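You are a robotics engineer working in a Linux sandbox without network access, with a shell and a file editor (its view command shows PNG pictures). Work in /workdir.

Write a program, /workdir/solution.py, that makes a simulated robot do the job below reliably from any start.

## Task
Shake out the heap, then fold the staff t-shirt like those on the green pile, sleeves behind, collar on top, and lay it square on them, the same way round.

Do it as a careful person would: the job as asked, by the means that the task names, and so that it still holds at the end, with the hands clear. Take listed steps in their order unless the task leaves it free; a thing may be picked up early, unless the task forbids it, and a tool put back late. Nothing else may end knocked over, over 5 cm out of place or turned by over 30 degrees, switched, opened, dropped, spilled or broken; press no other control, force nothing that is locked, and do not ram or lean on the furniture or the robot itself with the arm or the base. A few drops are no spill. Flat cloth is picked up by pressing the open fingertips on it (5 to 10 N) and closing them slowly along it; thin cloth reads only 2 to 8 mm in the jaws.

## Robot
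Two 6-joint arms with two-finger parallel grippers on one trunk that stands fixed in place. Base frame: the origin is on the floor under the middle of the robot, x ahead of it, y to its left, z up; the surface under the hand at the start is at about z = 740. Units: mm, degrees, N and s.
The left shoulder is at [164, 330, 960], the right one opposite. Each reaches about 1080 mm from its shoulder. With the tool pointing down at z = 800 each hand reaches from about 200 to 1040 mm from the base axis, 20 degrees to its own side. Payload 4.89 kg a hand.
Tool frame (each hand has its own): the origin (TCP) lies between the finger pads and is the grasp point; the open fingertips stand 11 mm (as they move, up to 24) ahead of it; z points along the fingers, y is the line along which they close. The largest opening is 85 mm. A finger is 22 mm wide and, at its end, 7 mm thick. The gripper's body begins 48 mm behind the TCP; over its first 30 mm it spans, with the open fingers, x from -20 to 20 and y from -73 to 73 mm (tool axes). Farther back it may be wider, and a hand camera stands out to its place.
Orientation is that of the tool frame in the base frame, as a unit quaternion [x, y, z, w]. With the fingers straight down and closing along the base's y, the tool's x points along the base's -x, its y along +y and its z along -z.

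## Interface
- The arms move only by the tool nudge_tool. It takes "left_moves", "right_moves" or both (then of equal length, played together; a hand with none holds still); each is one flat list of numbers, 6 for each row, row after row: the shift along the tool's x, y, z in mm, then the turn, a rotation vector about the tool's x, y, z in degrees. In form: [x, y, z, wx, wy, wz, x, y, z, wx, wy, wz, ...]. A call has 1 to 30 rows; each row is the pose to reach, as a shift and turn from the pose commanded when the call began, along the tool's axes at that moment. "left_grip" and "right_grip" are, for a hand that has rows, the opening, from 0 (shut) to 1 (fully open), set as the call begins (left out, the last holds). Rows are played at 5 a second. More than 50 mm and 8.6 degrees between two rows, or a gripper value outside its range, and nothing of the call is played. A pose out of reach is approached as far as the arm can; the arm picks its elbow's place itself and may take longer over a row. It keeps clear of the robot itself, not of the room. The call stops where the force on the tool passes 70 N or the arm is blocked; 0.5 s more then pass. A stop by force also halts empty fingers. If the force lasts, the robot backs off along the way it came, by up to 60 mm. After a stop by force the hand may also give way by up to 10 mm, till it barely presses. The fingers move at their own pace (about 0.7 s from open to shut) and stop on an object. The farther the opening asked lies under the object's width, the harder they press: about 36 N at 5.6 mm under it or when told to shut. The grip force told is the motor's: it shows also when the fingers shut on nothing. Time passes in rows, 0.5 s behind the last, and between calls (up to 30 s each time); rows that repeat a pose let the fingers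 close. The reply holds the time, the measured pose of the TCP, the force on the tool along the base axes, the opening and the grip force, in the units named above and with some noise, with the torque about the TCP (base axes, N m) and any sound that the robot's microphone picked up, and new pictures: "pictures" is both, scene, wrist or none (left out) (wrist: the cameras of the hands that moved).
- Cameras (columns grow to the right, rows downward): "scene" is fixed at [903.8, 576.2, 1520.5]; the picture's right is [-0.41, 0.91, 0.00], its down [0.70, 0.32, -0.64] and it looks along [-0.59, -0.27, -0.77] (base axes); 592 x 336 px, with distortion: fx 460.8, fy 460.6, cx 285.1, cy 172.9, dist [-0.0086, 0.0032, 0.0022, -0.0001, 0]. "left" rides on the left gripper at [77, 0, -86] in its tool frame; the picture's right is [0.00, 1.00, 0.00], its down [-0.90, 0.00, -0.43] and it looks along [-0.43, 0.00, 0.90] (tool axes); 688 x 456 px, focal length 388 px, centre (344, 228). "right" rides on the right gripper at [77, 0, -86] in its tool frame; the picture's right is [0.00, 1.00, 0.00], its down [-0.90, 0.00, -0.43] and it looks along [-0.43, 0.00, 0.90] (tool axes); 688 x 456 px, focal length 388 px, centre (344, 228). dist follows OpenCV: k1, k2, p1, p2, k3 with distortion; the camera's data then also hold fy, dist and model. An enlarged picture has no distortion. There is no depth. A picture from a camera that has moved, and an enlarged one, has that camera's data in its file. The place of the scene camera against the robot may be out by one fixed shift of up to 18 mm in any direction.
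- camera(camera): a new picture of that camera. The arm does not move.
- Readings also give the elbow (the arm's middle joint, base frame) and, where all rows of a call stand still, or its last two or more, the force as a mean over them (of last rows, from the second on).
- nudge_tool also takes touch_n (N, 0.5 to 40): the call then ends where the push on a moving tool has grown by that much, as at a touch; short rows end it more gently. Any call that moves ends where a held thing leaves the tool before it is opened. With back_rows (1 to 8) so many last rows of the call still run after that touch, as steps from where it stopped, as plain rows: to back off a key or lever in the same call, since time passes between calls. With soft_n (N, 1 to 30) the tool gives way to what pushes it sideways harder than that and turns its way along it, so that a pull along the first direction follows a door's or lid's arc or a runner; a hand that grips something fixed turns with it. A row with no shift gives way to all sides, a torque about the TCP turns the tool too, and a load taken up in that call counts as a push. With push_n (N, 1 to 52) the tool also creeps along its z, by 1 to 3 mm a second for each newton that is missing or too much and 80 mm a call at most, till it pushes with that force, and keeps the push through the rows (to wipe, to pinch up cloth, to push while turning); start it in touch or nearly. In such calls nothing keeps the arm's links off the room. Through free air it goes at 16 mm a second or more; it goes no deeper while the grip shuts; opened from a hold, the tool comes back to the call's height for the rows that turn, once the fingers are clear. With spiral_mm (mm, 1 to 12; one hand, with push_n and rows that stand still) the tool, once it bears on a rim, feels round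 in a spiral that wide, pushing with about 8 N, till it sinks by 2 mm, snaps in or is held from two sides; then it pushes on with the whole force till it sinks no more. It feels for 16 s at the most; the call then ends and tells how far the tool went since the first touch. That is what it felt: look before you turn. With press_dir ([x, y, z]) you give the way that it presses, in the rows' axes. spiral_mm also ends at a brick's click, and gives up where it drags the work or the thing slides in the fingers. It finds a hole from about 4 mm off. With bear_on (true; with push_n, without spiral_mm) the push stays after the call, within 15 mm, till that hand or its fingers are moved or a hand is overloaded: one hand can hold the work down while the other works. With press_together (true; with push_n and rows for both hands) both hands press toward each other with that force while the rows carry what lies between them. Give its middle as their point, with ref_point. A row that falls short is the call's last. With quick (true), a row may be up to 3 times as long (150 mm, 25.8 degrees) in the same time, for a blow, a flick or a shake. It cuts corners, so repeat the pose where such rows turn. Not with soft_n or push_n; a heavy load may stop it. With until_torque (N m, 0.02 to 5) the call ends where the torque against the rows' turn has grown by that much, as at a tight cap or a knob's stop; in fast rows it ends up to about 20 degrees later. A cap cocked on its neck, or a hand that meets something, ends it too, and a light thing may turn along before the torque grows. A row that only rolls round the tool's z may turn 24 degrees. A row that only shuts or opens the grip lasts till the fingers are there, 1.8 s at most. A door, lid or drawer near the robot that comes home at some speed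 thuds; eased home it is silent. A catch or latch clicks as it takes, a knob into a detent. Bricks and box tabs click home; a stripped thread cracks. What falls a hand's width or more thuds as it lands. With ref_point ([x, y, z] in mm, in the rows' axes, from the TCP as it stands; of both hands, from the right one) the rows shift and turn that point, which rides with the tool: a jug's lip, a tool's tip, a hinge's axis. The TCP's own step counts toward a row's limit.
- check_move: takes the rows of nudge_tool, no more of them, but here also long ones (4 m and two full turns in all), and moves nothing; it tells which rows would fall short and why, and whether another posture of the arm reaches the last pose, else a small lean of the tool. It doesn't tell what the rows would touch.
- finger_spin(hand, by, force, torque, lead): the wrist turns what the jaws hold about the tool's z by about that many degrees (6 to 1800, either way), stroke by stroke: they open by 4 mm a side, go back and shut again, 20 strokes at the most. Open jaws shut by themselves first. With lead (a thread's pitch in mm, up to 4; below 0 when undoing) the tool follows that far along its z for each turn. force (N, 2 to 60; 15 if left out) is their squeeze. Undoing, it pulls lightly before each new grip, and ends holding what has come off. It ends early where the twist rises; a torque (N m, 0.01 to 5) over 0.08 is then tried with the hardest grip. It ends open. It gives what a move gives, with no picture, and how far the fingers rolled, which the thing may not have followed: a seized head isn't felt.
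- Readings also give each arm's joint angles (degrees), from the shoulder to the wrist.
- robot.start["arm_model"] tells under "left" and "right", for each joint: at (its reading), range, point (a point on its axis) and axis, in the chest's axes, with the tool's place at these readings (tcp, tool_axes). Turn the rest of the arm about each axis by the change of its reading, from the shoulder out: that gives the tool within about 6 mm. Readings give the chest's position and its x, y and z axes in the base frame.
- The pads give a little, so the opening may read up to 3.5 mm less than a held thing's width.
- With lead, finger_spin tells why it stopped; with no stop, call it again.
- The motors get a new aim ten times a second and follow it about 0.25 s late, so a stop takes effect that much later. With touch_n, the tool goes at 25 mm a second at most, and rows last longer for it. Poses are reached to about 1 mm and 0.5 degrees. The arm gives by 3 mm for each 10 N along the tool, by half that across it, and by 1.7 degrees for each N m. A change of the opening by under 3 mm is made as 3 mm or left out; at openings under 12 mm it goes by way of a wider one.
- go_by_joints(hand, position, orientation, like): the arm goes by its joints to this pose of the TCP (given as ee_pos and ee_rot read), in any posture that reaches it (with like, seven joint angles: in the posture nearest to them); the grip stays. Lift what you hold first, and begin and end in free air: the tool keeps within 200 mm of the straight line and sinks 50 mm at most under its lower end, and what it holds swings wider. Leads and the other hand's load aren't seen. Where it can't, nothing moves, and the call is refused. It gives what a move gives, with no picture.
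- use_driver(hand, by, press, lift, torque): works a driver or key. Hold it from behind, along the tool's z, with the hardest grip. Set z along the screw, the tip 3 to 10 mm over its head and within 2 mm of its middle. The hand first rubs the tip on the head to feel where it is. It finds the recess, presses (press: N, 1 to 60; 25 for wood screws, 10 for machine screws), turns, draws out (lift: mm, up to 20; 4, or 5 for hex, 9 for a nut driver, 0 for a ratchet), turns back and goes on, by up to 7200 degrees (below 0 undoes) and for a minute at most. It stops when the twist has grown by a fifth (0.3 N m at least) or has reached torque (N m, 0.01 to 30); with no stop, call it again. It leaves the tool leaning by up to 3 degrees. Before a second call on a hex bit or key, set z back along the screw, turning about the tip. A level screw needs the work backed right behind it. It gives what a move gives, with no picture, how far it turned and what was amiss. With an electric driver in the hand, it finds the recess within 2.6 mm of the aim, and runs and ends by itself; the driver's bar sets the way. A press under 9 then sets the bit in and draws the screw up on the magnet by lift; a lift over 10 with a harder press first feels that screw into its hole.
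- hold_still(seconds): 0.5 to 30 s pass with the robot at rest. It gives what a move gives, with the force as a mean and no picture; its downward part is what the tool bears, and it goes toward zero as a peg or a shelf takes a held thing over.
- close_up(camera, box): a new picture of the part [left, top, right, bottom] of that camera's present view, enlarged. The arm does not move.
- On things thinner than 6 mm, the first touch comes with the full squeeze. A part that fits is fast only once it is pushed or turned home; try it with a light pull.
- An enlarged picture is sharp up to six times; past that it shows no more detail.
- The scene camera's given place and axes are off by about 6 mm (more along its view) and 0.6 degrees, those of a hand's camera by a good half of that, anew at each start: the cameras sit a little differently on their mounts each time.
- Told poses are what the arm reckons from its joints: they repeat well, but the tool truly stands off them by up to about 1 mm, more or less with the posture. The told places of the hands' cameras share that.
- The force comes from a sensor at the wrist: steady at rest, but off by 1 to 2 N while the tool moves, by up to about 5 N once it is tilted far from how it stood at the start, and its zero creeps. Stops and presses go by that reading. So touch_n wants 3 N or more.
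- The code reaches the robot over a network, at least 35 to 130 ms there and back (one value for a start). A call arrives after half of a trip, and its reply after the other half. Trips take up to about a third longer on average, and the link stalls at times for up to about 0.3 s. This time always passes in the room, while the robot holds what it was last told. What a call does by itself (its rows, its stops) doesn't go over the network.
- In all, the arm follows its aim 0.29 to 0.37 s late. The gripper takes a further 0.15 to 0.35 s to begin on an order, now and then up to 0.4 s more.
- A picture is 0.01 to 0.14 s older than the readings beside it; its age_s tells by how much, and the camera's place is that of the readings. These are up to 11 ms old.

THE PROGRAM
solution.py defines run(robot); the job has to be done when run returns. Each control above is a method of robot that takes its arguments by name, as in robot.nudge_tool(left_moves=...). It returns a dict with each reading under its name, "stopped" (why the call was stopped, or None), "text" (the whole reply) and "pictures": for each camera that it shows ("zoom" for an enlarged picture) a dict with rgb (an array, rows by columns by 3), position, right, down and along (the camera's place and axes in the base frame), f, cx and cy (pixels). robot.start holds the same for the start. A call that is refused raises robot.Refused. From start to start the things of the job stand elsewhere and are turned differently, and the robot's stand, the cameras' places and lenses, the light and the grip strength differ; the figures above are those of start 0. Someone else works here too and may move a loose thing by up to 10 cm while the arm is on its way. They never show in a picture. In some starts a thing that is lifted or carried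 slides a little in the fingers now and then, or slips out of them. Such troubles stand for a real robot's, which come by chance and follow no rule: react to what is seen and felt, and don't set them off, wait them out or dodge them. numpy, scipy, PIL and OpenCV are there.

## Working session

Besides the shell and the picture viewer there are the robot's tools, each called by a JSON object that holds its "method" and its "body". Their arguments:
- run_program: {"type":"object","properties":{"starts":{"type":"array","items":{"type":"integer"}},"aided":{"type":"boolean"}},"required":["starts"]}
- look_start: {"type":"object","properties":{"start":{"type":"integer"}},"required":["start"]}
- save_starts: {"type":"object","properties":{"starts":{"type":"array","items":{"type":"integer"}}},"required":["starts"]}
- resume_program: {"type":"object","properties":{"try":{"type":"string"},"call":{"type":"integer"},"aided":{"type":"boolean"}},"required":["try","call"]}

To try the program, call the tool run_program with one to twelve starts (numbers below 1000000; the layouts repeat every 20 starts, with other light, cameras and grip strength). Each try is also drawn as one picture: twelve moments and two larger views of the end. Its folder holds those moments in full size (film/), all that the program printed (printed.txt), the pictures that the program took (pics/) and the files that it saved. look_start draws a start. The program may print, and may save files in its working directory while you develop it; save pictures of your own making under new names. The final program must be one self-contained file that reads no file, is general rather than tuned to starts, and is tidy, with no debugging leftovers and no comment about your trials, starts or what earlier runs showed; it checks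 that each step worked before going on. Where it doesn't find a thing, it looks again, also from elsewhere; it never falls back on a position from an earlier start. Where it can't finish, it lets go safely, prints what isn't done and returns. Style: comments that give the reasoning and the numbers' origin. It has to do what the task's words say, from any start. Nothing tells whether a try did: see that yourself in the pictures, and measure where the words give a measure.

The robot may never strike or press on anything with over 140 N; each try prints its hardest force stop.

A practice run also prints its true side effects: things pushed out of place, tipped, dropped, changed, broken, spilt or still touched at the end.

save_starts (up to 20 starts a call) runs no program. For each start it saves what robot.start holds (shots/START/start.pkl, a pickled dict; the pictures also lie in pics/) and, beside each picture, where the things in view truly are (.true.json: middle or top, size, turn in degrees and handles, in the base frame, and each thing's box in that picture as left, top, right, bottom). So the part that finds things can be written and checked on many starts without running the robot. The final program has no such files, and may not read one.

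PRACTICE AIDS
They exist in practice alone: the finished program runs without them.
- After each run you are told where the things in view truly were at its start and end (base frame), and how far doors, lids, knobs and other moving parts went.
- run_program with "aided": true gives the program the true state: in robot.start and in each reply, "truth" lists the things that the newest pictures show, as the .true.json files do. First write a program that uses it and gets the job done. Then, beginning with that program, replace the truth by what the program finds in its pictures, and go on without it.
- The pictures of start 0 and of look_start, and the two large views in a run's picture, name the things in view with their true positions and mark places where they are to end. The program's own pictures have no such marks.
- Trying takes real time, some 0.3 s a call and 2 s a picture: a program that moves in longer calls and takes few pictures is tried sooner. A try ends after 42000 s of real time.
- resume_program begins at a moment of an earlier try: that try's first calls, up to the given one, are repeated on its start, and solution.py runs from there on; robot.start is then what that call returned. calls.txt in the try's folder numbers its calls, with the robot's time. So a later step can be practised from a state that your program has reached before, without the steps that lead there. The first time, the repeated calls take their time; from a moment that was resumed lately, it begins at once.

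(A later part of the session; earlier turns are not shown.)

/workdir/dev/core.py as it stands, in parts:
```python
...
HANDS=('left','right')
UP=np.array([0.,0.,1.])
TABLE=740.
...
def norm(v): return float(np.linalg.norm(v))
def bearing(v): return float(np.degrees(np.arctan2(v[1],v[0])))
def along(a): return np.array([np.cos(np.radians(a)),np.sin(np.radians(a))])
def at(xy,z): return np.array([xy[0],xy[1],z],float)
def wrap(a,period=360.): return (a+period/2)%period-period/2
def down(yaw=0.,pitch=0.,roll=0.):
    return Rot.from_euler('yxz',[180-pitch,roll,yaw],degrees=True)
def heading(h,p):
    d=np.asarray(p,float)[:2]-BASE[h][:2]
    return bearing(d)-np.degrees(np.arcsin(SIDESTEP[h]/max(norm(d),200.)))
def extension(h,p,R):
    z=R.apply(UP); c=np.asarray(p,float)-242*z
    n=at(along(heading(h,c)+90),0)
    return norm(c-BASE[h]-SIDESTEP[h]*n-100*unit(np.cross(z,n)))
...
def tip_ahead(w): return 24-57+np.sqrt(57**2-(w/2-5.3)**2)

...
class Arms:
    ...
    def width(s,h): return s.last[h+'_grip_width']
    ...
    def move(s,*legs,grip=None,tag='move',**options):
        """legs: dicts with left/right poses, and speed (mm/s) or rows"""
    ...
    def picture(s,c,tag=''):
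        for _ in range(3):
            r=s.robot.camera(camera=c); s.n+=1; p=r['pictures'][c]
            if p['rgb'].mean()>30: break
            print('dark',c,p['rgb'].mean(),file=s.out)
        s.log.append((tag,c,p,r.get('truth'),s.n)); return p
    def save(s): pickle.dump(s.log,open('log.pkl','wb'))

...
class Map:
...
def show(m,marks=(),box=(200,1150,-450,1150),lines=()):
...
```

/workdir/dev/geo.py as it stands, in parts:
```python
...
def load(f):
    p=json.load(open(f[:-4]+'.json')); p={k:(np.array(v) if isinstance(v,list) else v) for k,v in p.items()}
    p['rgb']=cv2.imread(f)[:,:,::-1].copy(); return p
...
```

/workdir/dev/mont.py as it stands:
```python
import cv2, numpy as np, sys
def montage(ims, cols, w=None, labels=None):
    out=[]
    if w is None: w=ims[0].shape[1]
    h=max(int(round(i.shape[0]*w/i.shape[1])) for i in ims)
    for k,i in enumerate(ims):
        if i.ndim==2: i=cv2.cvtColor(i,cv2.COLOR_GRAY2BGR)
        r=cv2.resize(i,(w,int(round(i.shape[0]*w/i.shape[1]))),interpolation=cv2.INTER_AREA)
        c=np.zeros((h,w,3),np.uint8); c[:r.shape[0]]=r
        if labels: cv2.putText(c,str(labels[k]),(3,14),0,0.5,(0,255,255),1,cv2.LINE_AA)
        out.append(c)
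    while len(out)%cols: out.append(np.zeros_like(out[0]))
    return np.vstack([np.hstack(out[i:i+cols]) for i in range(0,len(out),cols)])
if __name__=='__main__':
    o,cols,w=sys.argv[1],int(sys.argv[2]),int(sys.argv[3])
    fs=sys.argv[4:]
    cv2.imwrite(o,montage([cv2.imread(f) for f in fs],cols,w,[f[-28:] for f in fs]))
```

```bash
cd /workdir; cat > dev/exp.py <<'E'
import sys, os
sys.path.insert(0,'/workdir/dev')
from core import *
def claim(name):
    k=0
    while True:
        try: os.mkdir(f'/workdir/dev/lock_{name}_{k}'); return k
        except FileExistsError: k+=1
class Exp:
    def __init__(s,robot):
        s.a=Arms(robot); s.a.out=open('log.txt','w'); s.yaw={h:0. for h in HANDS}; s.k=0
        s.park=(np.array([430.,-200,1250]),down())
    def say(s,*x): print(*x,file=s.a.out,flush=True)
    def truth(s,n=3):
        for e in s.a.log[::-1][:n]:
            for t in e[3] or []:
                if 'staff' in t['name']:
                    s.say('   truth',{k:t[k] for k in t if k not in('name','box')}); return t
    def draw(s,m,tag,marks=()):
        t=s.truth(); marks=list(marks)
        if t: marks+=[(q,'HHSSN'[k]+str(k)) for k,q in enumerate(t['own_corners']+[t['neck']])]
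        s.k+=1; cv2.imwrite(f'v{s.k:02d}_{tag}.png',show(m,marks)); s.a.save(); return t
    def tip(s,h,p,yaw,lean=0.):
        p=np.array(p,float); axis=at(along(heading(h,p)-90),0)
        for t in np.arange(lean,100,2):
            R=Rot.from_rotvec(axis*t,degrees=True)*down(yaw); q=p-24*R.apply(UP)
            if extension(h,q,R)<=797: break
        return q,R
    def line(s,mid,b,z,speed=450.,rows=1,lean={},span=None):
        """both hands; b is the bearing from the right hand to the left"""
        v=along(b)*(span or s.span)/2
        return dict(speed=speed,rows=rows,**{h:s.tip(h,at(np.array(mid)+k*v,z),s.yaw[h]+b-s.b0,lean.get(h,0)) for h,k in (('left',1),('right',-1))})
    def pinch(s,targets,w=30.,z=TABLE,lean={},press=0.5):
        a=s.a; over={}; low={}; on={}
        for h,(xy,yaw) in targets.items():
            s.yaw[h]=yaw
            _,R=s.tip(h,at(xy,z),yaw,lean.get(h,0))
            drop=11*abs(R.apply([1,0,0])[2])+w/2*abs(R.apply([0,1,0])[2])*0.5
            q=at(xy,z+press+drop)-R.apply(UP)*tip_ahead(w)
            over[h]=s.tip(h,at(xy,z+150),yaw,lean.get(h,0)); low[h]=(q+[0,0,40],R); on[h]=(q,R)
            s.say('   pinch',h,np.round(xy),round(yaw),np.round(R.apply(UP),2))
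        if len(targets)==2:
            d=np.array(targets['left'][0])-targets['right'][0]; s.span=norm(d); s.b0=bearing(d); s.mid=targets['right'][0]+d/2
        a.move(over,dict(low,speed=400),grip={h:w for h in targets},tag='over')
        a.move(dict({h:(q+[0,0,12],R) for h,(q,R) in on.items()},speed=150),dict(on,speed=40),tag='on')
        up=lambda d:{h:(on[h][0]+[0,0,d],R) for h,(q,R) in on.items()}
        a.move(dict(up(0),rows=1),dict(up(2),rows=1),dict(up(50),speed=120),grip={h:0 for h in targets},tag='close')
        for h in targets: a.picture(h,'held')
        return all(a.width(h)>1 for h in targets)
    def release(s,w=30):
        a=s.a; up=lambda d:{h:(a.aim[h][0]+[0,0,d],a.aim[h][1]) for h in HANDS}
        for h in HANDS: a.picture(h,'laid')
        a.move(dict(up(2),rows=2),dict(up(20),speed=50),dict(up(100),speed=250),grip={h:w for h in HANDS},tag='release')
        for h in HANDS: a.picture(h,'released')
    def look(s,left,right,z=TABLE+3):
        a=s.a
        a.move(dict(left=(np.array(left,float),down(0,-10)),right=(np.array(right,float),down(0,-6))),grip={h:85 for h in HANDS},tag='look')
        pics=[a.picture(h,'look') for h in HANDS]; a.picture('scene','look')
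        return Map(pics,z)
E
cat > solution.py <<'E'
import sys, os
sys.path.insert(0,'/workdir/dev')
from exp import *
O=np.array([660.,767]); U=np.array([.999,-.037]); V=np.array([-.037,-.999])
P=lambda u,v:O+u*U+v*V
x0=370.; yp=56.
def testC(s):
    a=s.a
    s.pinch({'right':(P(-230,360),-2),'left':(P(228,360),-2)})
    s.span+=4; yc=yp+405
    a.move(s.line(s.mid,s.b0,TABLE+400),s.line([x0+100,yc],50,TABLE+420),s.line([x0-45,yc],90,TABLE+400),s.line([x0-45,yc],90,TABLE+400,rows=2),tag='hang')
    for c in ('left','right','scene'): a.picture(c,'hang')
    a.move(s.line([x0-45,yc],90,TABLE+120),s.line([x0+60,yc],90,TABLE+50,300),s.line([x0+370,yc],90,TABLE+30,300),s.line([x0+390,yc],90,TABLE+6,100),tag='drag')
    s.release()
    s.draw(s.look([470,yc+100,1330],[430,-100,1300]),'hem')
    s.pinch({'right':(np.array([x0+390-290,yc-143]),0),'left':(np.array([x0+390-18,yc-143]),-168)},w=36,lean={'right':14})
    s.span+=4; zp=779.; xm=399+15+s.span/2; yL=49-6; yR=49-286
    a.move(s.line(s.mid,s.b0,TABLE+300,lean={'right':14}),s.line([xm,230],30,zp+540,lean={'right':14}),s.line([xm,130],90,zp+540),s.line([xm,yR+222],150,zp+530,lean={'left':20}),
           s.line([xm,yR+222],180,zp+520,lean={'left':26}),s.line([xm,yR+222],180,zp+520,lean={'left':26},rows=4),tag='hang')
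    for c in ('left','right','scene'): a.picture(c,'hang')
    s.truth()
    a.move(s.line([xm,yR+230],180,zp+500,200,lean={'left':26}),s.line([xm,yR],180,zp+270,250,lean={'left':26}),tag='dip')
    for c in ('left','right','scene'): a.picture(c,'dip')
    a.move(s.line([xm,yR+150],180,zp+170,250,lean={'left':14}),s.line([xm,yL],180,zp+40,200),s.line([xm,yL],180,zp+12,100),tag='lay')
    s.release()
    s.draw(s.look([470,350,1330],[480,-94,1250],790),'final')
def testB(s):
    a=s.a
    s.pinch({'right':(P(-143,628),88),'left':(P(-143,43),88)})
    s.span+=6; xa=x0+60; xb=xa+286; yc=yp+75+s.span/2
    a.move(s.line([xb-222,yc],90,TABLE+540),s.line([xb-222,yc],90,TABLE+520,rows=4),tag='hang')
    for c in ('left','right','scene'): a.picture(c,'hang')
    s.truth()
    a.move(s.line([xb-230,yc],90,TABLE+500,200),s.line([xb,yc],90,TABLE+270,250),tag='dip')
    for c in ('left','right','scene'): a.picture(c,'dip')
    a.move(s.line([xb-150,yc],90,TABLE+170,250),s.line([xa+6,yc],90,TABLE+35,200),s.line([xa+6,yc],90,TABLE+8,100),tag='lay')
    s.release()
    s.draw(s.look([470,yc+100,1330],[430,-100,1300]),'strip')
    y=yc+s.span/2+43-365
    s.pinch({'right':(np.array([xa+40,y]),0),'left':(np.array([xb-40,y]),0)},w=36,lean={'right':20})
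    s.span+=3
    a.move(s.line(s.mid,s.b0,TABLE+390,300,lean={'right':20}),s.line([x0+80,300],90,TABLE+390,300,lean={'right':14,'left':14}),s.line([x0+80,300],90,TABLE+390,rows=2,lean={'right':14,'left':14}),tag='hang')
    for c in ('left','right','scene'): a.picture(c,'hang')
    s.truth()
    a.move(s.line([x0+300,300],90,TABLE+110,250,lean={'right':14,'left':14}),s.line([x0+430,300],90,TABLE+35,200,lean={'left':14}),s.line([x0+440,300],90,TABLE+10,100,lean={'left':14}),tag='lay')
    s.release()
    s.draw(s.look([470,320,1250],[430,-100,1300],755),'final')
def run(robot):
    s=Exp(robot); k=claim('t1'); s.say('variant',k,time.ctime()); print('variant',k,time.ctime())
    try: [testC,testB][k%2](s)
    finally: s.a.save(); print(time.ctime())
E
cat > dev/fake.py <<'E'
"""kinematic stand-in: checks row limits, reach, joint 6; no cloth"""
import pickle, numpy as np, sys, os
from scipy.spatial.transform import Rotation as Rot
sys.path.insert(0,'/workdir/dev')
from core import extension, heading, wrap, HANDS
class Fake:
    class Refused(Exception): pass
    def __init__(s,start=0):
        s.start=pickle.load(open(f'/workdir/shots/{start}/start.pkl','rb')); s.r=dict(s.start); s.r['stopped']=None; s.r['text']=''
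    def nudge_tool(s,**k):
        r=dict(s.r); n=0
        for h in HANDS:
            if h+'_moves' not in k: continue
            M=np.reshape(k[h+'_moves'],(-1,6)); n=len(M); assert 1<=n<=30
            p0=np.array(r[h+'_ee_pos']); R0=Rot.from_quat(r[h+'_ee_rot']); pp,RR=p0,R0; f=3 if k.get('quick') else 1
            for i,m in enumerate(M):
                p=p0+R0.apply(m[:3]); R=R0*Rot.from_rotvec(m[3:],degrees=True)
                if np.linalg.norm(p-pp)>50*f or np.degrees((RR.inv()*R).magnitude())>8.6*f: print('ROW TOO LONG',h,i)
                if extension(h,p,R)>806: print('REACH',h,i,np.round(p),round(extension(h,p,R)))
                y=R.apply([0,1,0]); q6=wrap(np.degrees(np.arctan2(y[1],y[0]))-90-heading(h,p-242*R.apply([0,0,1])))
                if abs(q6)>168: print('Q6',h,i,round(q6))
                pp,RR=p,R
            r[h+'_ee_pos']=list(pp); r[h+'_ee_rot']=list(RR.as_quat())
            if h+'_grip' in k: r[h+'_grip_width']=max(3.,85*k[h+'_grip'])
        r['t']+=n/5+.6; s.r=r; return r
    def camera(s,camera): return dict(s.r,pictures={camera:s.start['pictures'][camera]})
E
mkdir -p /tmp/fk; cd /tmp/fk; python -c "
import sys; sys.path[:0]=['/workdir','/workdir/dev']
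import solution, fake
for f in (solution.testC,solution.testB):
    s=solution.Exp(fake.Fake()); f(s); print(open('log.txt').read())
" | cut -c1-170
```

```text
Q6 left 7 -171
Q6 left 8 -171
Q6 left 9 -171
Q6 left 0 -171
Q6 left 1 -171
Q6 left 2 -171
Q6 left 0 -171
Q6 left 1 -171
Q6 left 2 -171
Q6 left 3 -171
Q6 left 0 -171
Q6 left 1 -171
Q6 left 2 -171
Q6 right 5 170
Q6 right 6 173
Q6 right 7 176
Q6 right 0 172
Q6 right 1 169
   pinch right [417. 416.] -2 [ 0.02  0.03 -1.  ]
   pinch left [874. 399.] -2 [ 0. -0. -1.]
[1 over] t=2.0 real=0 l:[874, 399, 804] F[0.0, 0.0, 0.0] w30.000000000000004 r:[416, 415, 804] F[0.0, 0.0, 0.0] w30.000000000000004
     ['']
[2 on] t=3.2 real=0 l:[874, 399, 764] F[0.0, 0.0, 0.0] w30.000000000000004 r:[416, 415, 764] F[0.0, 0.0, 0.0] w30.000000000000004
     ['']
[3 close] t=4.6 real=0 l:[874, 399, 814] F[0.0, 0.0, 0.0] w3.0 r:[416, 415, 814] F[0.0, 0.0, 0.0] w3.0
     ['']
[6 hang] t=8.0 real=0 l:[325, 692, 1164] F[0.0, 0.0, 0.0] w3.0 r:[325, 230, 1164] F[0.0, 0.0, 0.0] w3.0
     ['']
[10 drag] t=11.6 real=0 l:[760, 692, 770] F[0.0, 0.0, 0.0] w3.0 r:[756, 227, 769] F[0.0, 0.0, 0.0] w3.0
     ['']
[13 release] t=13.4 real=0 l:[760, 692, 870] F[0.0, 0.0, 0.0] w30.000000000000004 r:[756, 227, 869] F[0.0, 0.0, 0.0] w30.000000000000004
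     ['']
[16 look] t=15.2 real=0 l:[470, 561, 1330] F[0.0, 0.0, 0.0] w85.0 r:[430, -100, 1300] F[0.0, 0.0, 0.0] w85.0
     ['']
   pinch right [470. 318.] 0 [ 0.15  0.19 -0.97]
   pinch left [742. 318.] -168 [-0. -0. -1.]
[20 over] t=17.8 real=0 l:[742, 318, 803] F[0.0, 0.0, 0.0] w36.0 r:[467, 314, 806] F[0.0, 0.0, 0.0] w36.0
     ['']
[21 on] t=19.0 real=0 l:[742, 318, 763] F[0.0, 0.0, 0.0] w36.0 r:[467, 314, 766] F[0.0, 0.0, 0.0] w36.0
     ['']
[22 close] t=20.4 real=0 l:[742, 318, 813] F[0.0, 0.0, 0.0] w3.0 r:[467, 314, 816] F[0.0, 0.0, 0.0] w3.0
     ['']
[25 hang] t=24.8 real=0 l:[406, -9, 1321] F[0.0, 0.0, 0.0] w3.0 r:[683, -18, 1322] F[0.0, 0.0, 0.0] w3.0
     ['']
[29 dip] t=27.0 real=0 l:[407, -229, 1071] F[0.0, 0.0, 0.0] w3.0 r:[690, -237, 1073] F[0.0, 0.0, 0.0] w3.0
     ['']
[33 lay] t=29.8 real=0 l:[414, 43, 815] F[0.0, 0.0, 0.0] w3.0 r:[690, 43, 815] F[0.0, 0.0, 0.0] w3.0
     ['']
[36 release] t=31.6 real=0 l:[414, 43, 915] F[0.0, 0.0, 0.0] w30.000000000000004 r:[690, 43, 915] F[0.0, 0.0, 0.0] w30.000000000000004
     ['']
[39 look] t=34.0 real=0 l:[470, 350, 1330] F[0.0, 0.0, 0.0] w85.0 r:[480, -94, 1250] F[0.0, 0.0, 0.0] w85.0
     ['']

   pinch right [494. 145.] 88 [ 0.  0. -1.]
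   pinch left [516. 729.] 88 [ 0.  0. -1.]
[1 over] t=2.0 real=0 l:[516, 729, 804] F[0.0, 0.0, 0.0] w30.000000000000004 r:[494, 145, 804] F[0.0, 0.0, 0.0] w30.000000000000004
     ['']
[2 on] t=3.2 real=0 l:[516, 729, 764] F[0.0, 0.0, 0.0] w30.000000000000004 r:[494, 145, 764] F[0.0, 0.0, 0.0] w30.000000000000004
     ['']
[3 close] t=4.6 real=0 l:[516, 729, 814] F[0.0, 0.0, 0.0] w3.0 r:[494, 145, 814] F[0.0, 0.0, 0.0] w3.0
     ['']
[6 hang] t=7.2 real=0 l:[494, 722, 1284] F[0.0, 0.0, 0.0] w3.0 r:[492, 129, 1284] F[0.0, 0.0, 0.0] w3.0
     ['']
[10 dip] t=9.4 real=0 l:[716, 722, 1034] F[0.0, 0.0, 0.0] w3.0 r:[715, 130, 1034] F[0.0, 0.0, 0.0] w3.0
     ['']
[14 lay] t=12.2 real=0 l:[436, 722, 772] F[0.0, 0.0, 0.0] w3.0 r:[436, 131, 772] F[0.0, 0.0, 0.0] w3.0
     ['']
[17 release] t=14.0 real=0 l:[436, 722, 872] F[0.0, 0.0, 0.0] w30.000000000000004 r:[436, 131, 872] F[0.0, 0.0, 0.0] w30.000000000000004
     ['']
[20 look] t=15.6 real=0 l:[470, 526, 1330] F[0.0, 0.0, 0.0] w85.0 r:[430, -100, 1300] F[0.0, 0.0, 0.0] w85.0
     ['']
   pinch right [470. 400.] 0 [ 0.2   0.28 -0.94]
   pinch left [676. 400.] 0 [ 0.  0. -1.]
[24 over] t=17.8 real=0 l:[676, 400, 803] F[0.0, 0.0, 0.0] w36.0 r:[466, 393, 806] F[0.0, 0.0, 0.0] w36.0
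     ['']
[25 on] t=19.0 real=0 l:[676, 400, 763] F[0.0, 0.0, 0.0] w36.0 r:[466, 393, 766] F[0.0, 0.0, 0.0] w36.0
     ['']
[26 close] t=20.4 real=0 l:[676, 400, 813] F[0.0, 0.0, 0.0] w3.0 r:[466, 393, 816] F[0.0, 0.0, 0.0] w3.0
     ['']
[29 hang] t=23.6 real=0 l:[444, 403, 1153] F[0.0, 0.0, 0.0] w3.0 r:[446, 191, 1153] F[0.0, 0.0, 0.0] w3.0
     ['']
[33 lay] t=27.0 real=0 l:[804, 404, 773] F[0.0, 0.0, 0.0] w3.0 r:[804, 192, 773] F[0.0, 0.0, 0.0] w3.0
     ['']
[36 release] t=28.8 real=0 l:[804, 404, 873] F[0.0, 0.0, 0.0] w30.000000000000004 r:[804, 192, 873] F[0.0, 0.0, 0.0] w30.000000000000004
     ['']
[39 look] t=30.6 real=0 l:[470, 320, 1250] F[0.0, 0.0, 0.0] w85.0 r:[430, -100, 1300] F[0.0, 0.0, 0.0] w85.0
     ['']
```

```bash
cd /workdir; sed -i "s/yc-143\]),0),'left':(np.array(\[x0+390-18,yc-143\]),-168)/yc-143]),-12),'left':(np.array([x0+390-18,yc-143]),-164)/" solution.py; grep -n "164" solution.py
```

```text
16:    s.pinch({'right':(np.array([x0+390-290,yc-143]),-12),'left':(np.array([x0+390-18,yc-143]),-164)},w=36,lean={'right':14})
```

{"method": "resume_program", "body": {"try": "006_start0", "call": 44, "aided": true}}

```text
start 0: the program ran to its end; ended at 109 s after 42 calls; force stops 0; side effects: none; picture: runs/009_start0/film.png
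truly, at the start (base frame, mm): green staff t-shirt middle [607.0, 362.0, 784.0], its own corners (two of the hem, then the upper outer ends) [[513.0, 354.0, 744.0], [618.0, 381.0, 742.0], [527.0, 237.0, 752.0], [538.0, 422.0, 741.0]], the middle of its top edge [716.0, 331.0, 745.0], 12% lying open; folded green t-shirt middle [585.0, -94.0, 769.0], turned -89.0 degrees; folded green t-shirt middle [591.0, -102.0, 749.0], turned -91.0 degrees
truly, at the end (base frame, mm): green staff t-shirt middle [518.0, -105.0, 790.0], its own corners (two of the hem, then the upper outer ends) [[337.0, -186.0, 733.0], [695.0, -141.0, 785.0], [747.0, -150.0, 780.0], [374.0, -159.0, 721.0]], the middle of its top edge [479.0, -56.0, 782.0], 29% lying open
variant 0 Thu Dec 31 05:53:55 2026
Thu Dec 31 06:10:08 2026
```

{"method": "resume_program", "body": {"try": "006_start0", "call": 44, "aided": true}}

```text
start 0: the program ran to its end; ended at 116 s after 42 calls; force stops 0; side effects: none; picture: runs/010_start0/film.png
truly, at the start (base frame, mm): green staff t-shirt middle [607.0, 362.0, 784.0], its own corners (two of the hem, then the upper outer ends) [[513.0, 354.0, 744.0], [618.0, 381.0, 742.0], [527.0, 237.0, 752.0], [538.0, 422.0, 741.0]], the middle of its top edge [716.0, 331.0, 745.0], 12% lying open; folded green t-shirt middle [585.0, -94.0, 769.0], turned -89.0 degrees; folded green t-shirt middle [591.0, -102.0, 749.0], turned -91.0 degrees
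truly, at the end (base frame, mm): green staff t-shirt middle [507.0, 151.0, 745.0], its own corners (two of the hem, then the upper outer ends) [[552.0, 58.0, 752.0], [472.0, 139.0, 787.0], [379.0, -7.0, 592.0], [674.0, 295.0, 777.0]], the middle of its top edge [365.0, 305.0, 727.0], 29% lying open
variant 1 Thu Dec 31 06:11:52 2026
Thu Dec 31 06:24:59 2026
```

```bash
cd /workdir; ls runs/009_start0 runs/009_start0/pics | tr '\n' ' '; cut -c1-260 runs/009_start0/log.txt; cut -c1-260 runs/010_start0/log.txt; python dev/mont.py /tmp/a.png 2 800 runs/009_start0/v*.png runs/010_start0/v*.png
```

```text
runs/009_start0: calls.txt film film.png log.pkl log.txt pics printed.txt solution.py v01_hem.png v02_final.png  runs/009_start0/pics: 055_left.json 055_left.png 060_right.json 060_right.png 061_left.json 061_left.png 063_left.json 063_left.png 064_right.json 064_right.png 065_scene.json 065_scene.png 067_left.json 067_left.png 068_right.json 068_right.png 071_left.json 071_left.png 072_right.json 072_right.png 074_left.json 074_left.png 075_right.json 075_right.png 076_scene.json 076_scene.png 081_right.json 081_right.png 082_left.json 082_left.png 085_left.json 085_left.png 086_right.json 086_right.png 087_scene.json 087_scene.png 089_left.json 089_left.png 090_right.json 090_right.png 091_scene.json 091_scene.png 093_left.json 093_left.png 094_right.json 094_right.png 096_left.json 096_left.png 097_right.json 097_right.png 100_left.json 100_left.png 101_right.json 101_right.png 102_scene.json 102_scene.png variant 0 Thu Dec 31 05:53:55 2026
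   pinch right [417. 416.] -2 [ 0.02  0.03 -1.  ]
   pinch left [874. 399.] -2 [ 0. -0. -1.]
[1 over] t=73.6 real=9 l:[781, 409, 1025] F[0.1, 0.1, -0.3] w29.6 r:[417, 260, 994] F[-0.2, 0.1, -0.5] w29.9
     ['left hand out of reach, approached as far as the arm can: row 5 (row 5: the arm would meet the other arm; short by 53.0 mm and 1.0 degrees)', 'right hand out of reach, approached as far as the arm can: row 5 (row 5: the arm would meet the other arm; sho
[2 on] t=74.3 real=12 l:[781, 409, 1026] F[0.6, -0.2, 0.1] w29.6 r:[417, 259, 994] F[-0.4, 0.6, -0.8] w29.9
     ['left hand out of reach, approached as far as the arm can: row 1 (row 1: the arm would meet the other arm; short by 21.0 mm and 0.0 degrees)', 'right hand out of reach, approached as far as the arm can: row 1 (row 1: the arm would meet the other arm; sho
[3 close] t=75.8 real=17 l:[781, 409, 1026] F[0.3, -0.3, -0.1] w0.0 r:[417, 265, 986] F[0.1, -0.6, 0.1] w0.0
     ['left hand out of reach, approached as far as the arm can: row 1 (row 1: the arm would meet the other arm; short by 93.0 mm and 1.0 degrees)', 'right hand out of reach, approached as far as the arm can: row 1 (row 1: the arm would meet the other arm; sho
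[6 hang] t=76.5 real=24 l:[781, 409, 1026] F[0.2, -0.3, -0.2] w0.0 r:[417, 265, 986] F[-0.3, -0.4, 0.3] w0.0
     ['left hand out of reach, approached as far as the arm can: row 1 (row 1: the arm would meet the other arm; short by 46.0 mm and 3.0 degrees)', 'right hand out of reach, approached as far as the arm can: row 1 (row 1: the arm would meet the other arm; sho
[10 drag] t=80.9 real=50 l:[760, 691, 770] F[0.1, 0.1, 0.3] w0.0 r:[756, 227, 770] F[-0.5, 0.6, 0.6] w0.0
     ['stops so far: 2']
[13 release] t=83.1 real=83 l:[760, 691, 870] F[0.1, -0.1, 0.2] w29.9 r:[756, 227, 870] F[-0.9, -0.1, -0.1] w29.9
     ['stops so far: 2']
[16 look] t=85.9 real=96 l:[471, 562, 1329] F[-0.4, -0.7, 0.0] w84.7 r:[430, -100, 1300] F[-0.3, 0.8, 0.3] w85.3
     ['stops so far: 2']
   truth {'centre': [653.0, 450.0, 742.0], 'corners': [[956.0, 643.0, 750.0], [366.0, 667.0, 737.0], [422.0, 132.0, 756.0], [841.0, 100.0, 744.0]], 'top_z': 778.0, 'own_corners': [[819.0, 91.0, 752.0], [436.0, 155.0, 757.0], [365.0, 620.0, 677.0], [940.0, 599.
   pinch right [470. 318.] -12 [ 0.15  0.19 -0.97]
   pinch left [742. 318.] -164 [-0. -0. -1.]
[20 over] t=89.9 real=112 l:[742, 318, 804] F[0.2, -0.2, -0.4] w36.0 r:[467, 314, 806] F[-0.5, 0.1, -0.2] w36.5
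     ['stops so far: 2']
[21 on] t=91.2 real=132 l:[743, 318, 765] F[0.7, -0.8, 2.8] w36.5 r:[467, 313, 769] F[0.2, -0.9, 7.2] w36.8
     ['stops so far: 2']
[22 close] t=94.0 real=229 l:[742, 318, 813] F[0.0, 0.4, -1.2] w3.2 r:[467, 314, 816] F[-0.2, 0.3, -0.9] w2.0
     ['stops so far: 2']
[25 hang] t=98.6 real=473 l:[407, -9, 1321] F[1.6, 1.1, -1.6] w3.2 r:[683, -18, 1322] F[-1.4, -1.0, -0.6] w2.0
     ['stops so far: 2']
   truth {'centre': [523.0, -24.0, 1097.0], 'corners': [[716.0, 33.0, 1101.0], [377.0, 42.0, 1078.0], [333.0, -82.0, 1015.0], [760.0, -56.0, 945.0]], 'top_z': 1316.0, 'own_corners': [[377.0, 3.0, 1039.0], [716.0, 33.0, 1101.0], [727.0, 2.0, 951.0], [356.0, -69
[29 dip] t=101.1 real=598 l:[408, -229, 1071] F[1.7, 0.6, -1.3] w3.2 r:[690, -237, 1074] F[-1.1, 1.4, -0.8] w2.0
     ['stops so far: 2']
[33 lay] t=104.1 real=829 l:[415, 42, 816] F[0.8, -0.1, 0.7] w3.2 r:[690, 43, 816] F[0.6, -0.1, 0.2] w2.0
     ['stops so far: 2']
[36 release] t=106.1 real=958 l:[415, 42, 916] F[0.5, 0.5, -0.3] w29.9 r:[690, 43, 915] F[-0.3, 1.3, -1.3] w29.9
     ['stops so far: 2']
[39 look] t=108.6 real=969 l:[469, 350, 1330] F[-0.7, -0.2, 0.4] w85.3 r:[480, -94, 1250] F[-0.9, 0.2, 0.0] w85.3
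     ['stops so far: 2']
   truth {'centre': [518.0, -105.0, 790.0], 'corners': [[764.0, -183.0, 803.0], [718.0, 36.0, 792.0], [385.0, 39.0, 781.0], [353.0, -223.0, 735.0]], 'top_z': 833.0, 'own_corners': [[337.0, -186.0, 733.0], [695.0, -141.0, 785.0], [747.0, -150.0, 780.0], [374.0,
variant 1 Thu Dec 31 06:11:52 2026
   pinch right [494. 145.] 88 [ 0.  0. -1.]
   pinch left [516. 729.] 88 [ 0.  0. -1.]
[1 over] t=74.0 real=6 l:[514, 728, 803] F[-0.1, -0.4, -0.5] w29.6 r:[492, 141, 802] F[-0.6, 0.8, -0.5] w29.9
[2 on] t=75.2 real=24 l:[514, 728, 766] F[0.7, 0.1, 7.2] w29.6 r:[492, 142, 768] F[-1.7, -1.2, 13.3] w30.4
[3 close] t=82.1 real=241 l:[514, 728, 813] F[0.0, 0.4, -0.3] w0.0 r:[491, 142, 812] F[-0.6, 0.6, -0.3] w2.0
[6 hang] t=84.9 real=291 l:[490, 723, 1283] F[0.3, 0.0, 0.7] w0.0 r:[490, 130, 1282] F[-0.7, 0.8, -1.1] w2.0
   truth {'centre': [495.0, 156.0, 856.0], 'corners': [[718.0, 259.0, 748.0], [659.0, 343.0, 748.0], [327.0, 191.0, 717.0], [377.0, -51.0, 753.0]], 'top_z': 1266.0, 'own_corners': [[549.0, 96.0, 867.0], [494.0, 156.0, 1217.0], [368.0, -34.0, 736.0], [675.0, 29
[10 dip] t=88.2 real=368 l:[713, 722, 1035] F[0.1, 0.2, -0.5] w0.0 r:[712, 129, 1034] F[-0.7, 0.3, -1.6] w2.0
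[14 lay] t=92.0 real=560 l:[435, 720, 772] F[0.2, -0.3, -0.3] w0.0 r:[433, 127, 773] F[0.1, -0.5, 6.0] w2.0
[17 release] t=94.9 real=674 l:[434, 720, 871] F[0.4, -0.1, -0.8] w29.9 r:[434, 128, 870] F[-0.1, -0.1, -0.8] w29.9
[20 look] t=96.9 real=686 l:[467, 526, 1330] F[-0.1, 0.1, -0.1] w85.3 r:[427, -100, 1300] F[-1.3, 1.1, -0.4] w84.7
   truth {'centre': [507.0, 151.0, 745.0], 'corners': [[685.0, 330.0, 746.0], [418.0, 356.0, 742.0], [371.0, -30.0, 615.0], [582.0, 38.0, 791.0]], 'top_z': 840.0, 'own_corners': [[552.0, 58.0, 752.0], [472.0, 139.0, 787.0], [379.0, -7.0, 592.0], [674.0, 295.0,
   pinch right [470. 400.] 0 [ 0.2   0.28 -0.94]
   pinch left [676. 400.] 0 [ 0.  0. -1.]
[24 over] t=100.5 real=703 l:[676, 399, 805] F[0.1, 0.2, 0.5] w35.7 r:[463, 390, 803] F[-0.4, 0.6, -0.4] w36.5
[25 on] t=101.7 real=709 l:[676, 398, 765] F[0.7, 0.0, 0.1] w35.7 r:[463, 389, 770] F[-2.0, -3.9, 12.5] w37.1
[26 close] t=103.8 real=721 l:[676, 399, 815] F[0.6, 0.5, -0.5] w0.0 r:[462, 390, 812] F[-0.5, 1.1, -0.4] w0.0
[29 hang] t=107.2 real=743 l:[442, 402, 1153] F[0.8, 0.7, -0.4] w0.0 r:[443, 190, 1152] F[-0.7, 0.4, -0.2] w0.0
   truth {'centre': [507.0, 151.0, 745.0], 'corners': [[685.0, 330.0, 746.0], [418.0, 356.0, 742.0], [371.0, -30.0, 615.0], [582.0, 38.0, 791.0]], 'top_z': 840.0, 'own_corners': [[552.0, 58.0, 752.0], [472.0, 139.0, 787.0], [379.0, -7.0, 592.0], [674.0, 295.0,
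[33 lay] t=110.8 real=762 l:[804, 403, 776] F[0.6, 0.8, -0.3] w0.0 r:[802, 188, 771] F[-0.7, -0.1, 0.1] w0.0
[36 release] t=112.8 real=771 l:[804, 403, 875] F[0.6, 0.8, -0.5] w29.9 r:[802, 190, 871] F[-0.5, -0.2, -0.3] w29.9
[39 look] t=115.6 real=784 l:[468, 320, 1250] F[0.1, 0.0, 0.3] w85.3 r:[428, -99, 1300] F[-0.1, 0.7, 0.0] w85.3
   truth {'centre': [507.0, 151.0, 745.0], 'corners': [[685.0, 330.0, 746.0], [418.0, 356.0, 742.0], [371.0, -30.0, 615.0], [582.0, 38.0, 791.0]], 'top_z': 840.0, 'own_corners': [[552.0, 58.0, 752.0], [472.0, 139.0, 787.0], [379.0, -7.0, 592.0], [674.0, 295.0,
```

View /tmp/a.png

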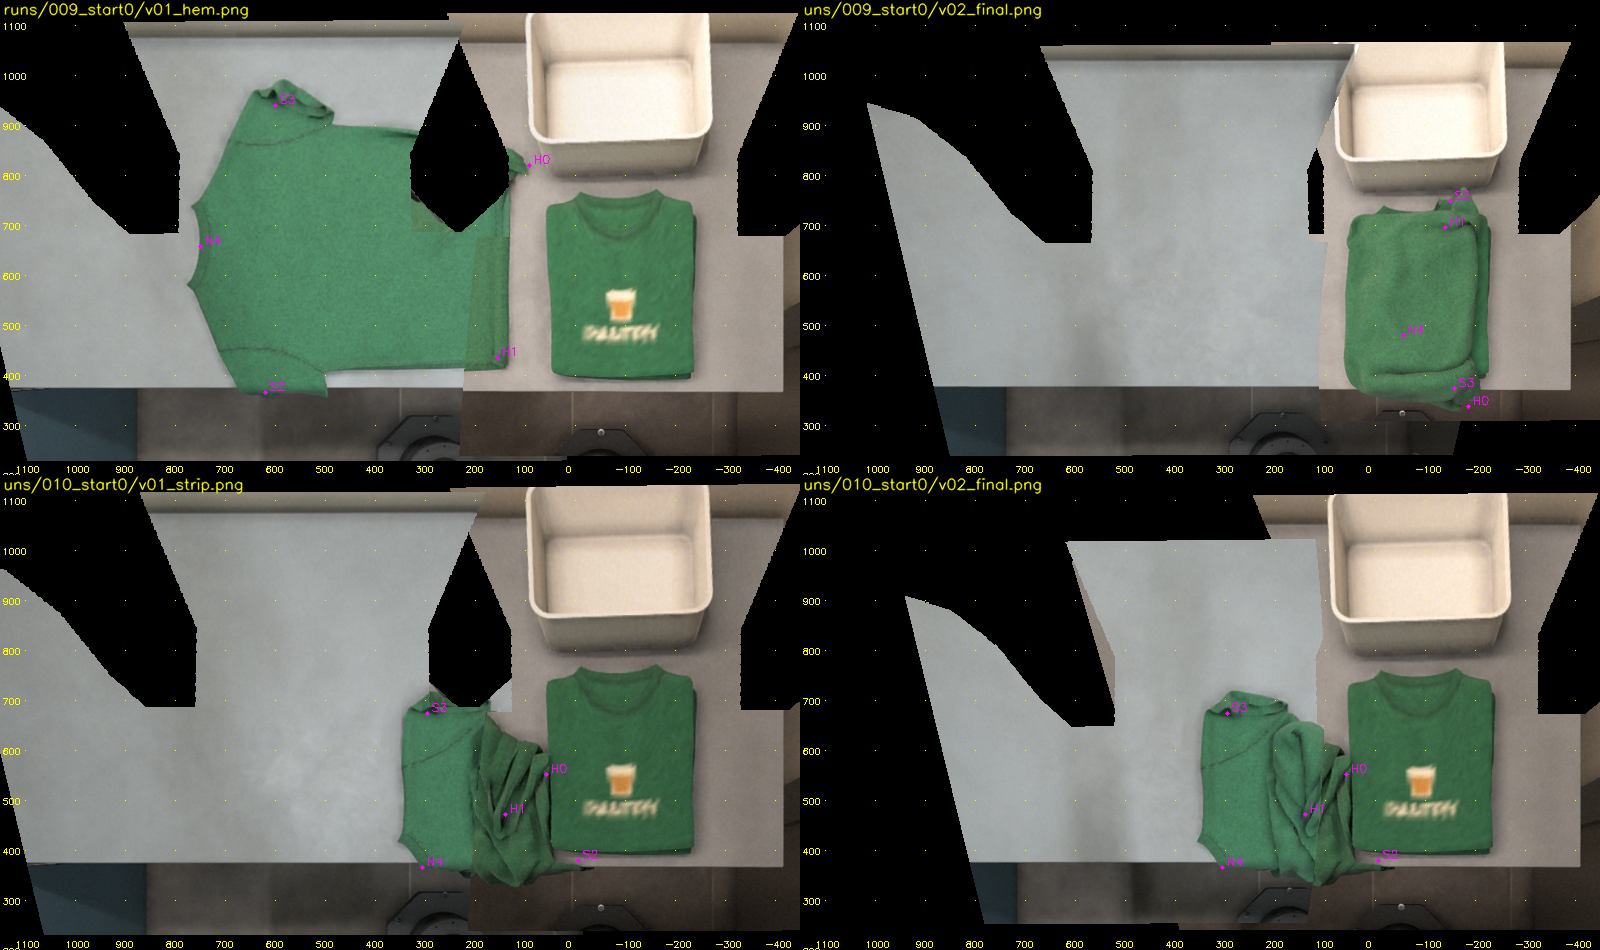

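```bash
cd /workdir; ls runs/010_start0/pics | grep png | tr '\n' ' '; python dev/mont.py /tmp/a.png 3 620 runs/009_start0/pics/{081_right,082_left,087_scene,091_scene,093_left,094_right,096_left,097_right,102_scene}.png;  python dev/mont.py /tmp/b.png 2 688 $(ls runs/010_start0/pics/*.png | head -2) runs/009_start0/pics/{101_right,100_left}.png; sed -n 4,5p runs/009_start0/log.txt
```

```text
056_left.png 061_right.png 062_left.png 064_left.png 065_right.png 066_scene.png 068_left.png 069_right.png 070_scene.png 072_left.png 073_right.png 076_left.png 077_right.png 079_left.png 080_right.png 081_scene.png 086_right.png 087_left.png 089_left.png 090_right.png 091_scene.png 093_left.png 094_right.png 096_left.png 097_right.png 100_left.png 101_right.png 102_scene.png [1 over] t=73.6 real=9 l:[781, 409, 1025] F[0.1, 0.1, -0.3] w29.6 r:[417, 260, 994] F[-0.2, 0.1, -0.5] w29.9
     ['left hand out of reach, approached as far as the arm can: row 5 (row 5: the arm would meet the other arm; short by 53.0 mm and 1.0 degrees)', 'right hand out of reach, approached as far as the arm can: row 5 (row 5: the arm would meet the other arm; short by 57.0 mm and 0.0 degrees)']
```

View /tmp/a.png

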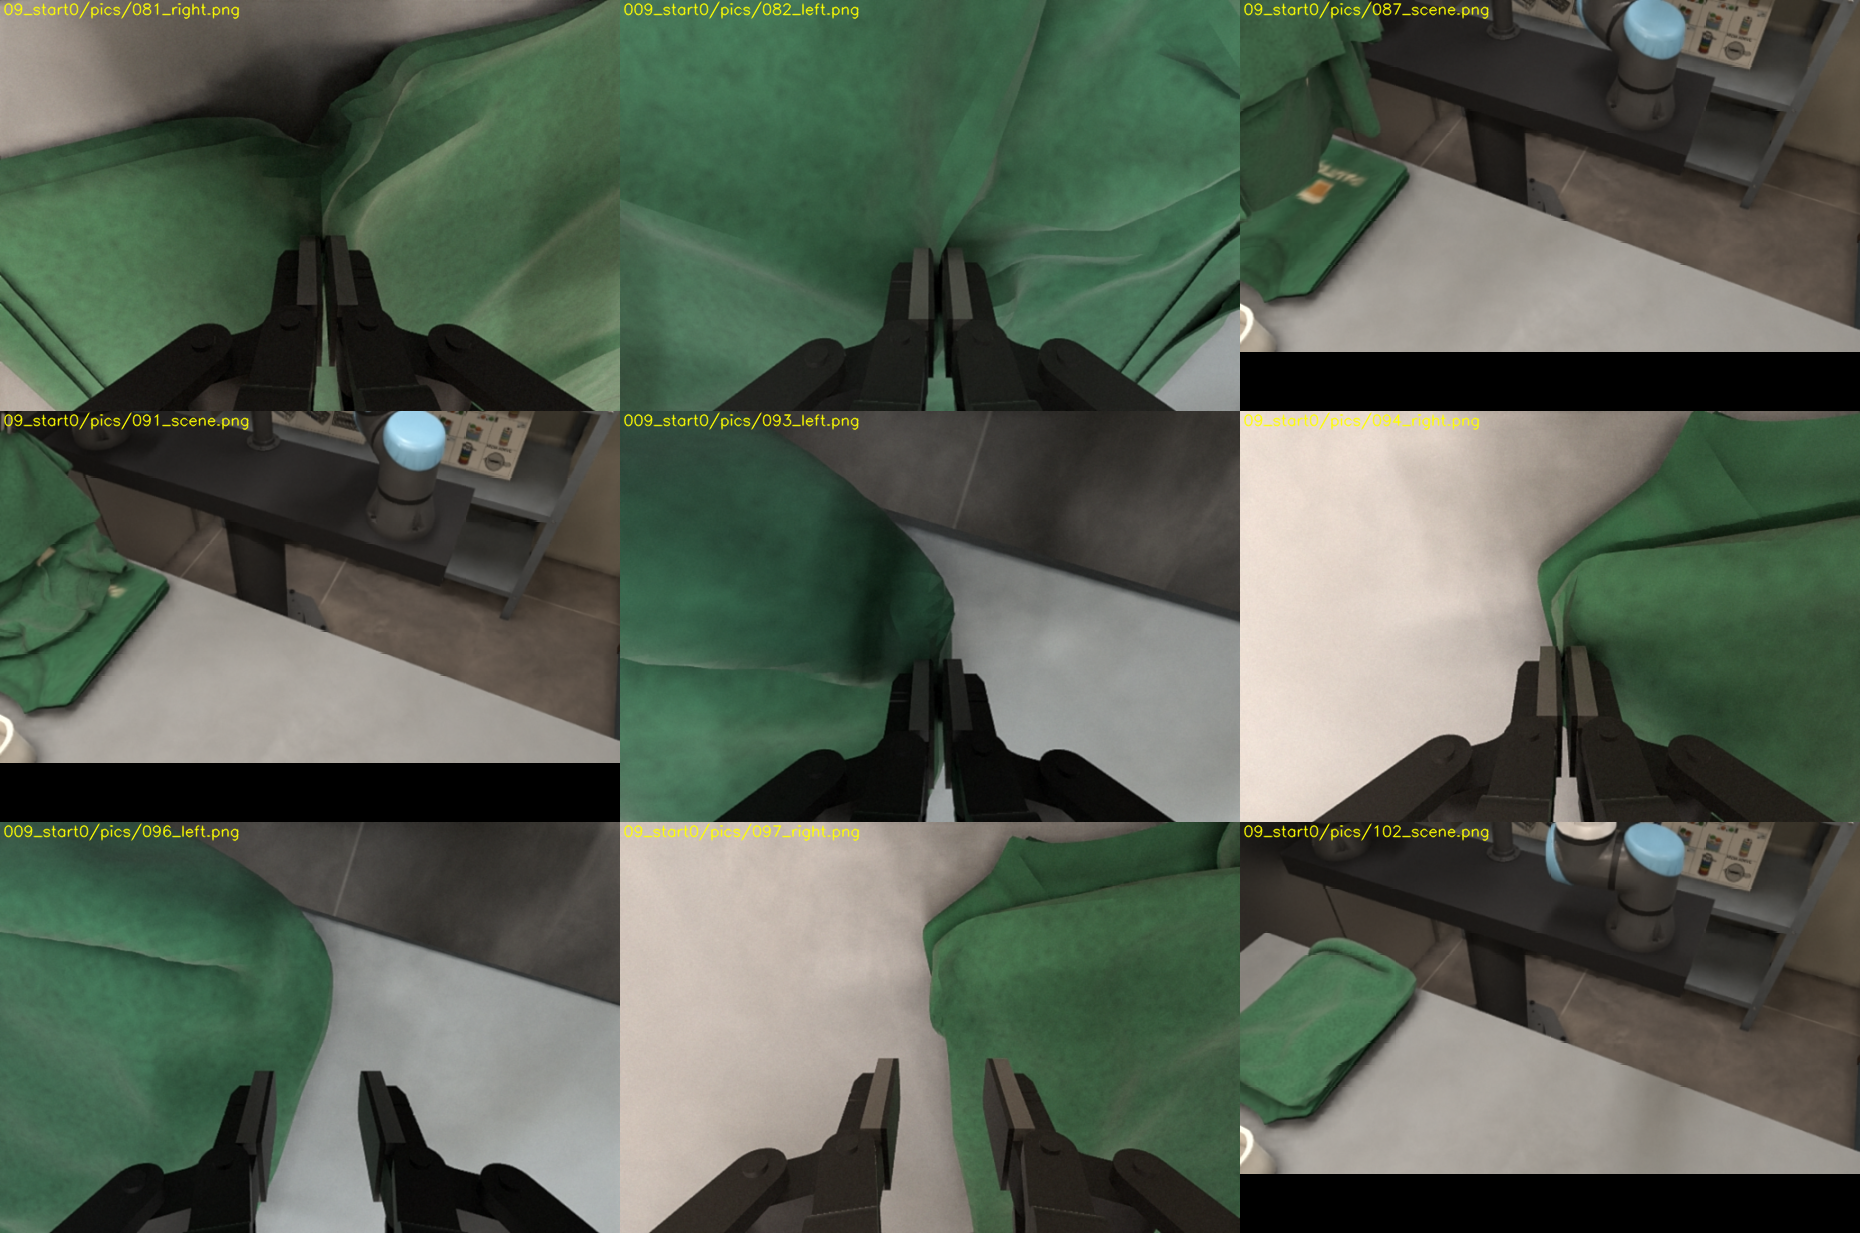

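View /tmp/b.png

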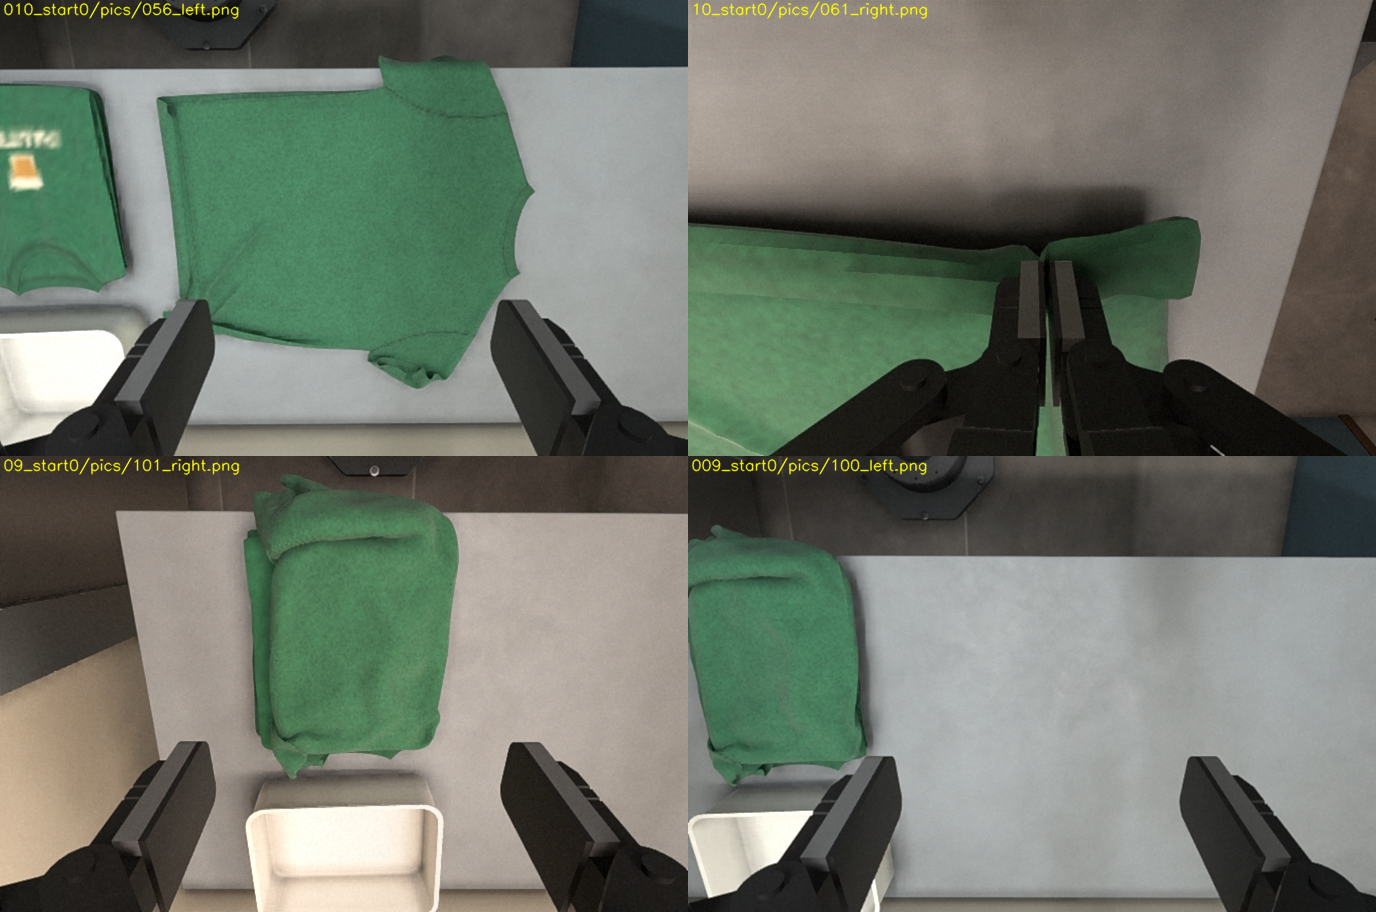

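```bash
cd /workdir; python - <<'E'
import glob,re
for f in sorted(glob.glob('runs/0*/log.txt')):
    L=[l for l in open(f) if l.startswith('[')]
    for a,b in zip(L,L[1:]):
        if ' on]' in a and 'close' in b:
            g=lambda l:(float(re.search(r't=([\d.]+)',l)[1]),re.findall(r'[lr]:\[[^\]]*, (\d+)\] F\[([^\]]*)\] w([\d.]+)',l))
            (t0,A),(t1,B)=g(a),g(b)
            print(f[5:16].ljust(12),b.split(']')[0].split()[1],round(t1-t0,1),*[f"{'LR'[k]} z{A[k][0]} Fz{A[k][1].split(',')[2]} w{A[k][2]}->{B[k][2]}" for k in (0,1) if int(A[k][0])<800 and float(A[k][2])>20])
E
python dev/mont.py /tmp/a.png 2 688 runs/010_start0/pics/{062_left,065_right}.png; cat runs/010_start0/calls.txt | sed -n 44,50p
```

```text
006_start0/  close0 7.0 L z766 Fz 8.2 w40.9->2.3
006_start0/  close0 2.9 R z766 Fz 6.6 w40.9->3.5
006_start0/  close0 7.1 L z765 Fz 6.9 w40.0->4.1 R z764 Fz 4.0 w40.0->4.1
006_start0/  close0 7.1 L z767 Fz 6.6 w29.9->2.9 R z767 Fz 4.6 w29.9->4.1
006_start1/  close1 2.2 L z765 Fz 8.1 w40.8->3.7
006_start1/  close1 2.1 L z770 Fz 13.5 w40.8->2.7
006_start1/  close1 3.3 L z764 Fz 7.2 w40.8->5.1
006_start12  close0 4.5 L z777 Fz 32.8 w44.0->2.8
006_start12  close0 2.9 L z765 Fz 4.7 w40.0->3.6
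006_start12  close0 7.0 L z769 Fz 10.5 w41.2->4.8
006_start14  close2 2.4 L z765 Fz 5.6 w40.0->4.7
006_start14  close2 2.4 L z765 Fz 6.7 w40.3->7.2
006_start14  close2 3.0 L z768 Fz 8.0 w40.7->5.8
006_start15  close0 4.7 L z770 Fz 18.0 w41.2->7.2
006_start15  close0 3.7 L z767 Fz 9.8 w41.2->7.2
006_start15  close0 2.9 L z768 Fz 13.5 w40.8->6.8
006_start18  close0 4.3 L z765 Fz 8.3 w40.3->4.0
006_start18  close0 2.9 L z771 Fz 13.0 w40.7->3.2
006_start18  close0 3.5 L z774 Fz 20.4 w41.8->6.5
006_start2/  close2 2.4 L z765 Fz 5.6 w40.0->3.2
006_start2/  close2 2.3 L z764 Fz 3.8 w40.8->4.4
006_start2/  close2 2.3 L z765 Fz 4.3 w40.5->4.1
006_start4/  close1 6.3 L z765 Fz 3.5 w40.3->4.0
006_start4/  close1 6.3 L z766 Fz 5.7 w40.7->6.1
006_start4/  close1 2.1 L z768 Fz 13.8 w41.2->2.3
006_start5/  close2 2.3 L z770 Fz 19.1 w43.6->4.0
006_start5/  close2 2.9 L z764 Fz 4.3 w40.0->5.2
006_start5/  close2 3.2 L z765 Fz 3.1 w40.0->2.4
006_start6/  close0 7.1 L z764 Fz 5.0 w39.7->3.2
006_start6/  close0 3.5 L z764 Fz 3.3 w40.3->4.1
006_start6/  close0 7.1 L z764 Fz 4.4 w40.3->4.1
006_start7/  close1 3.0 L z765 Fz 9.3 w40.0->3.5
006_start7/  close1 2.1 L z768 Fz 12.9 w41.3->2.4
006_start7/  close1 6.2 L z768 Fz 13.0 w41.9->4.5
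006_start9/  close0 3.7 L z768 Fz 11.9 w42.0->8.3
006_start9/  close0 3.4 L z770 Fz 16.4 w40.5->6.0
006_start9/  close0 7.7 L z768 Fz 10.2 w40.8->4.8
009_start0/  close 1.5
009_start0/  close 2.8 L z765 Fz 2.8 w36.5->3.2 R z769 Fz 7.2 w36.8->2.0
010_start0/  close 6.9 L z766 Fz 7.2 w29.6->0.0 R z768 Fz 13.3 w30.4->2.0
010_start0/  close 2.1 L z765 Fz 0.1 w35.7->0.0 R z770 Fz 12.5 w37.1->0.0
44 71.0 s camera
45 74.0 s nudge_tool
46 75.2 s nudge_tool
47 82.1 s nudge_tool
48 82.1 s camera
49 82.2 s camera
50 84.9 s nudge_tool
```

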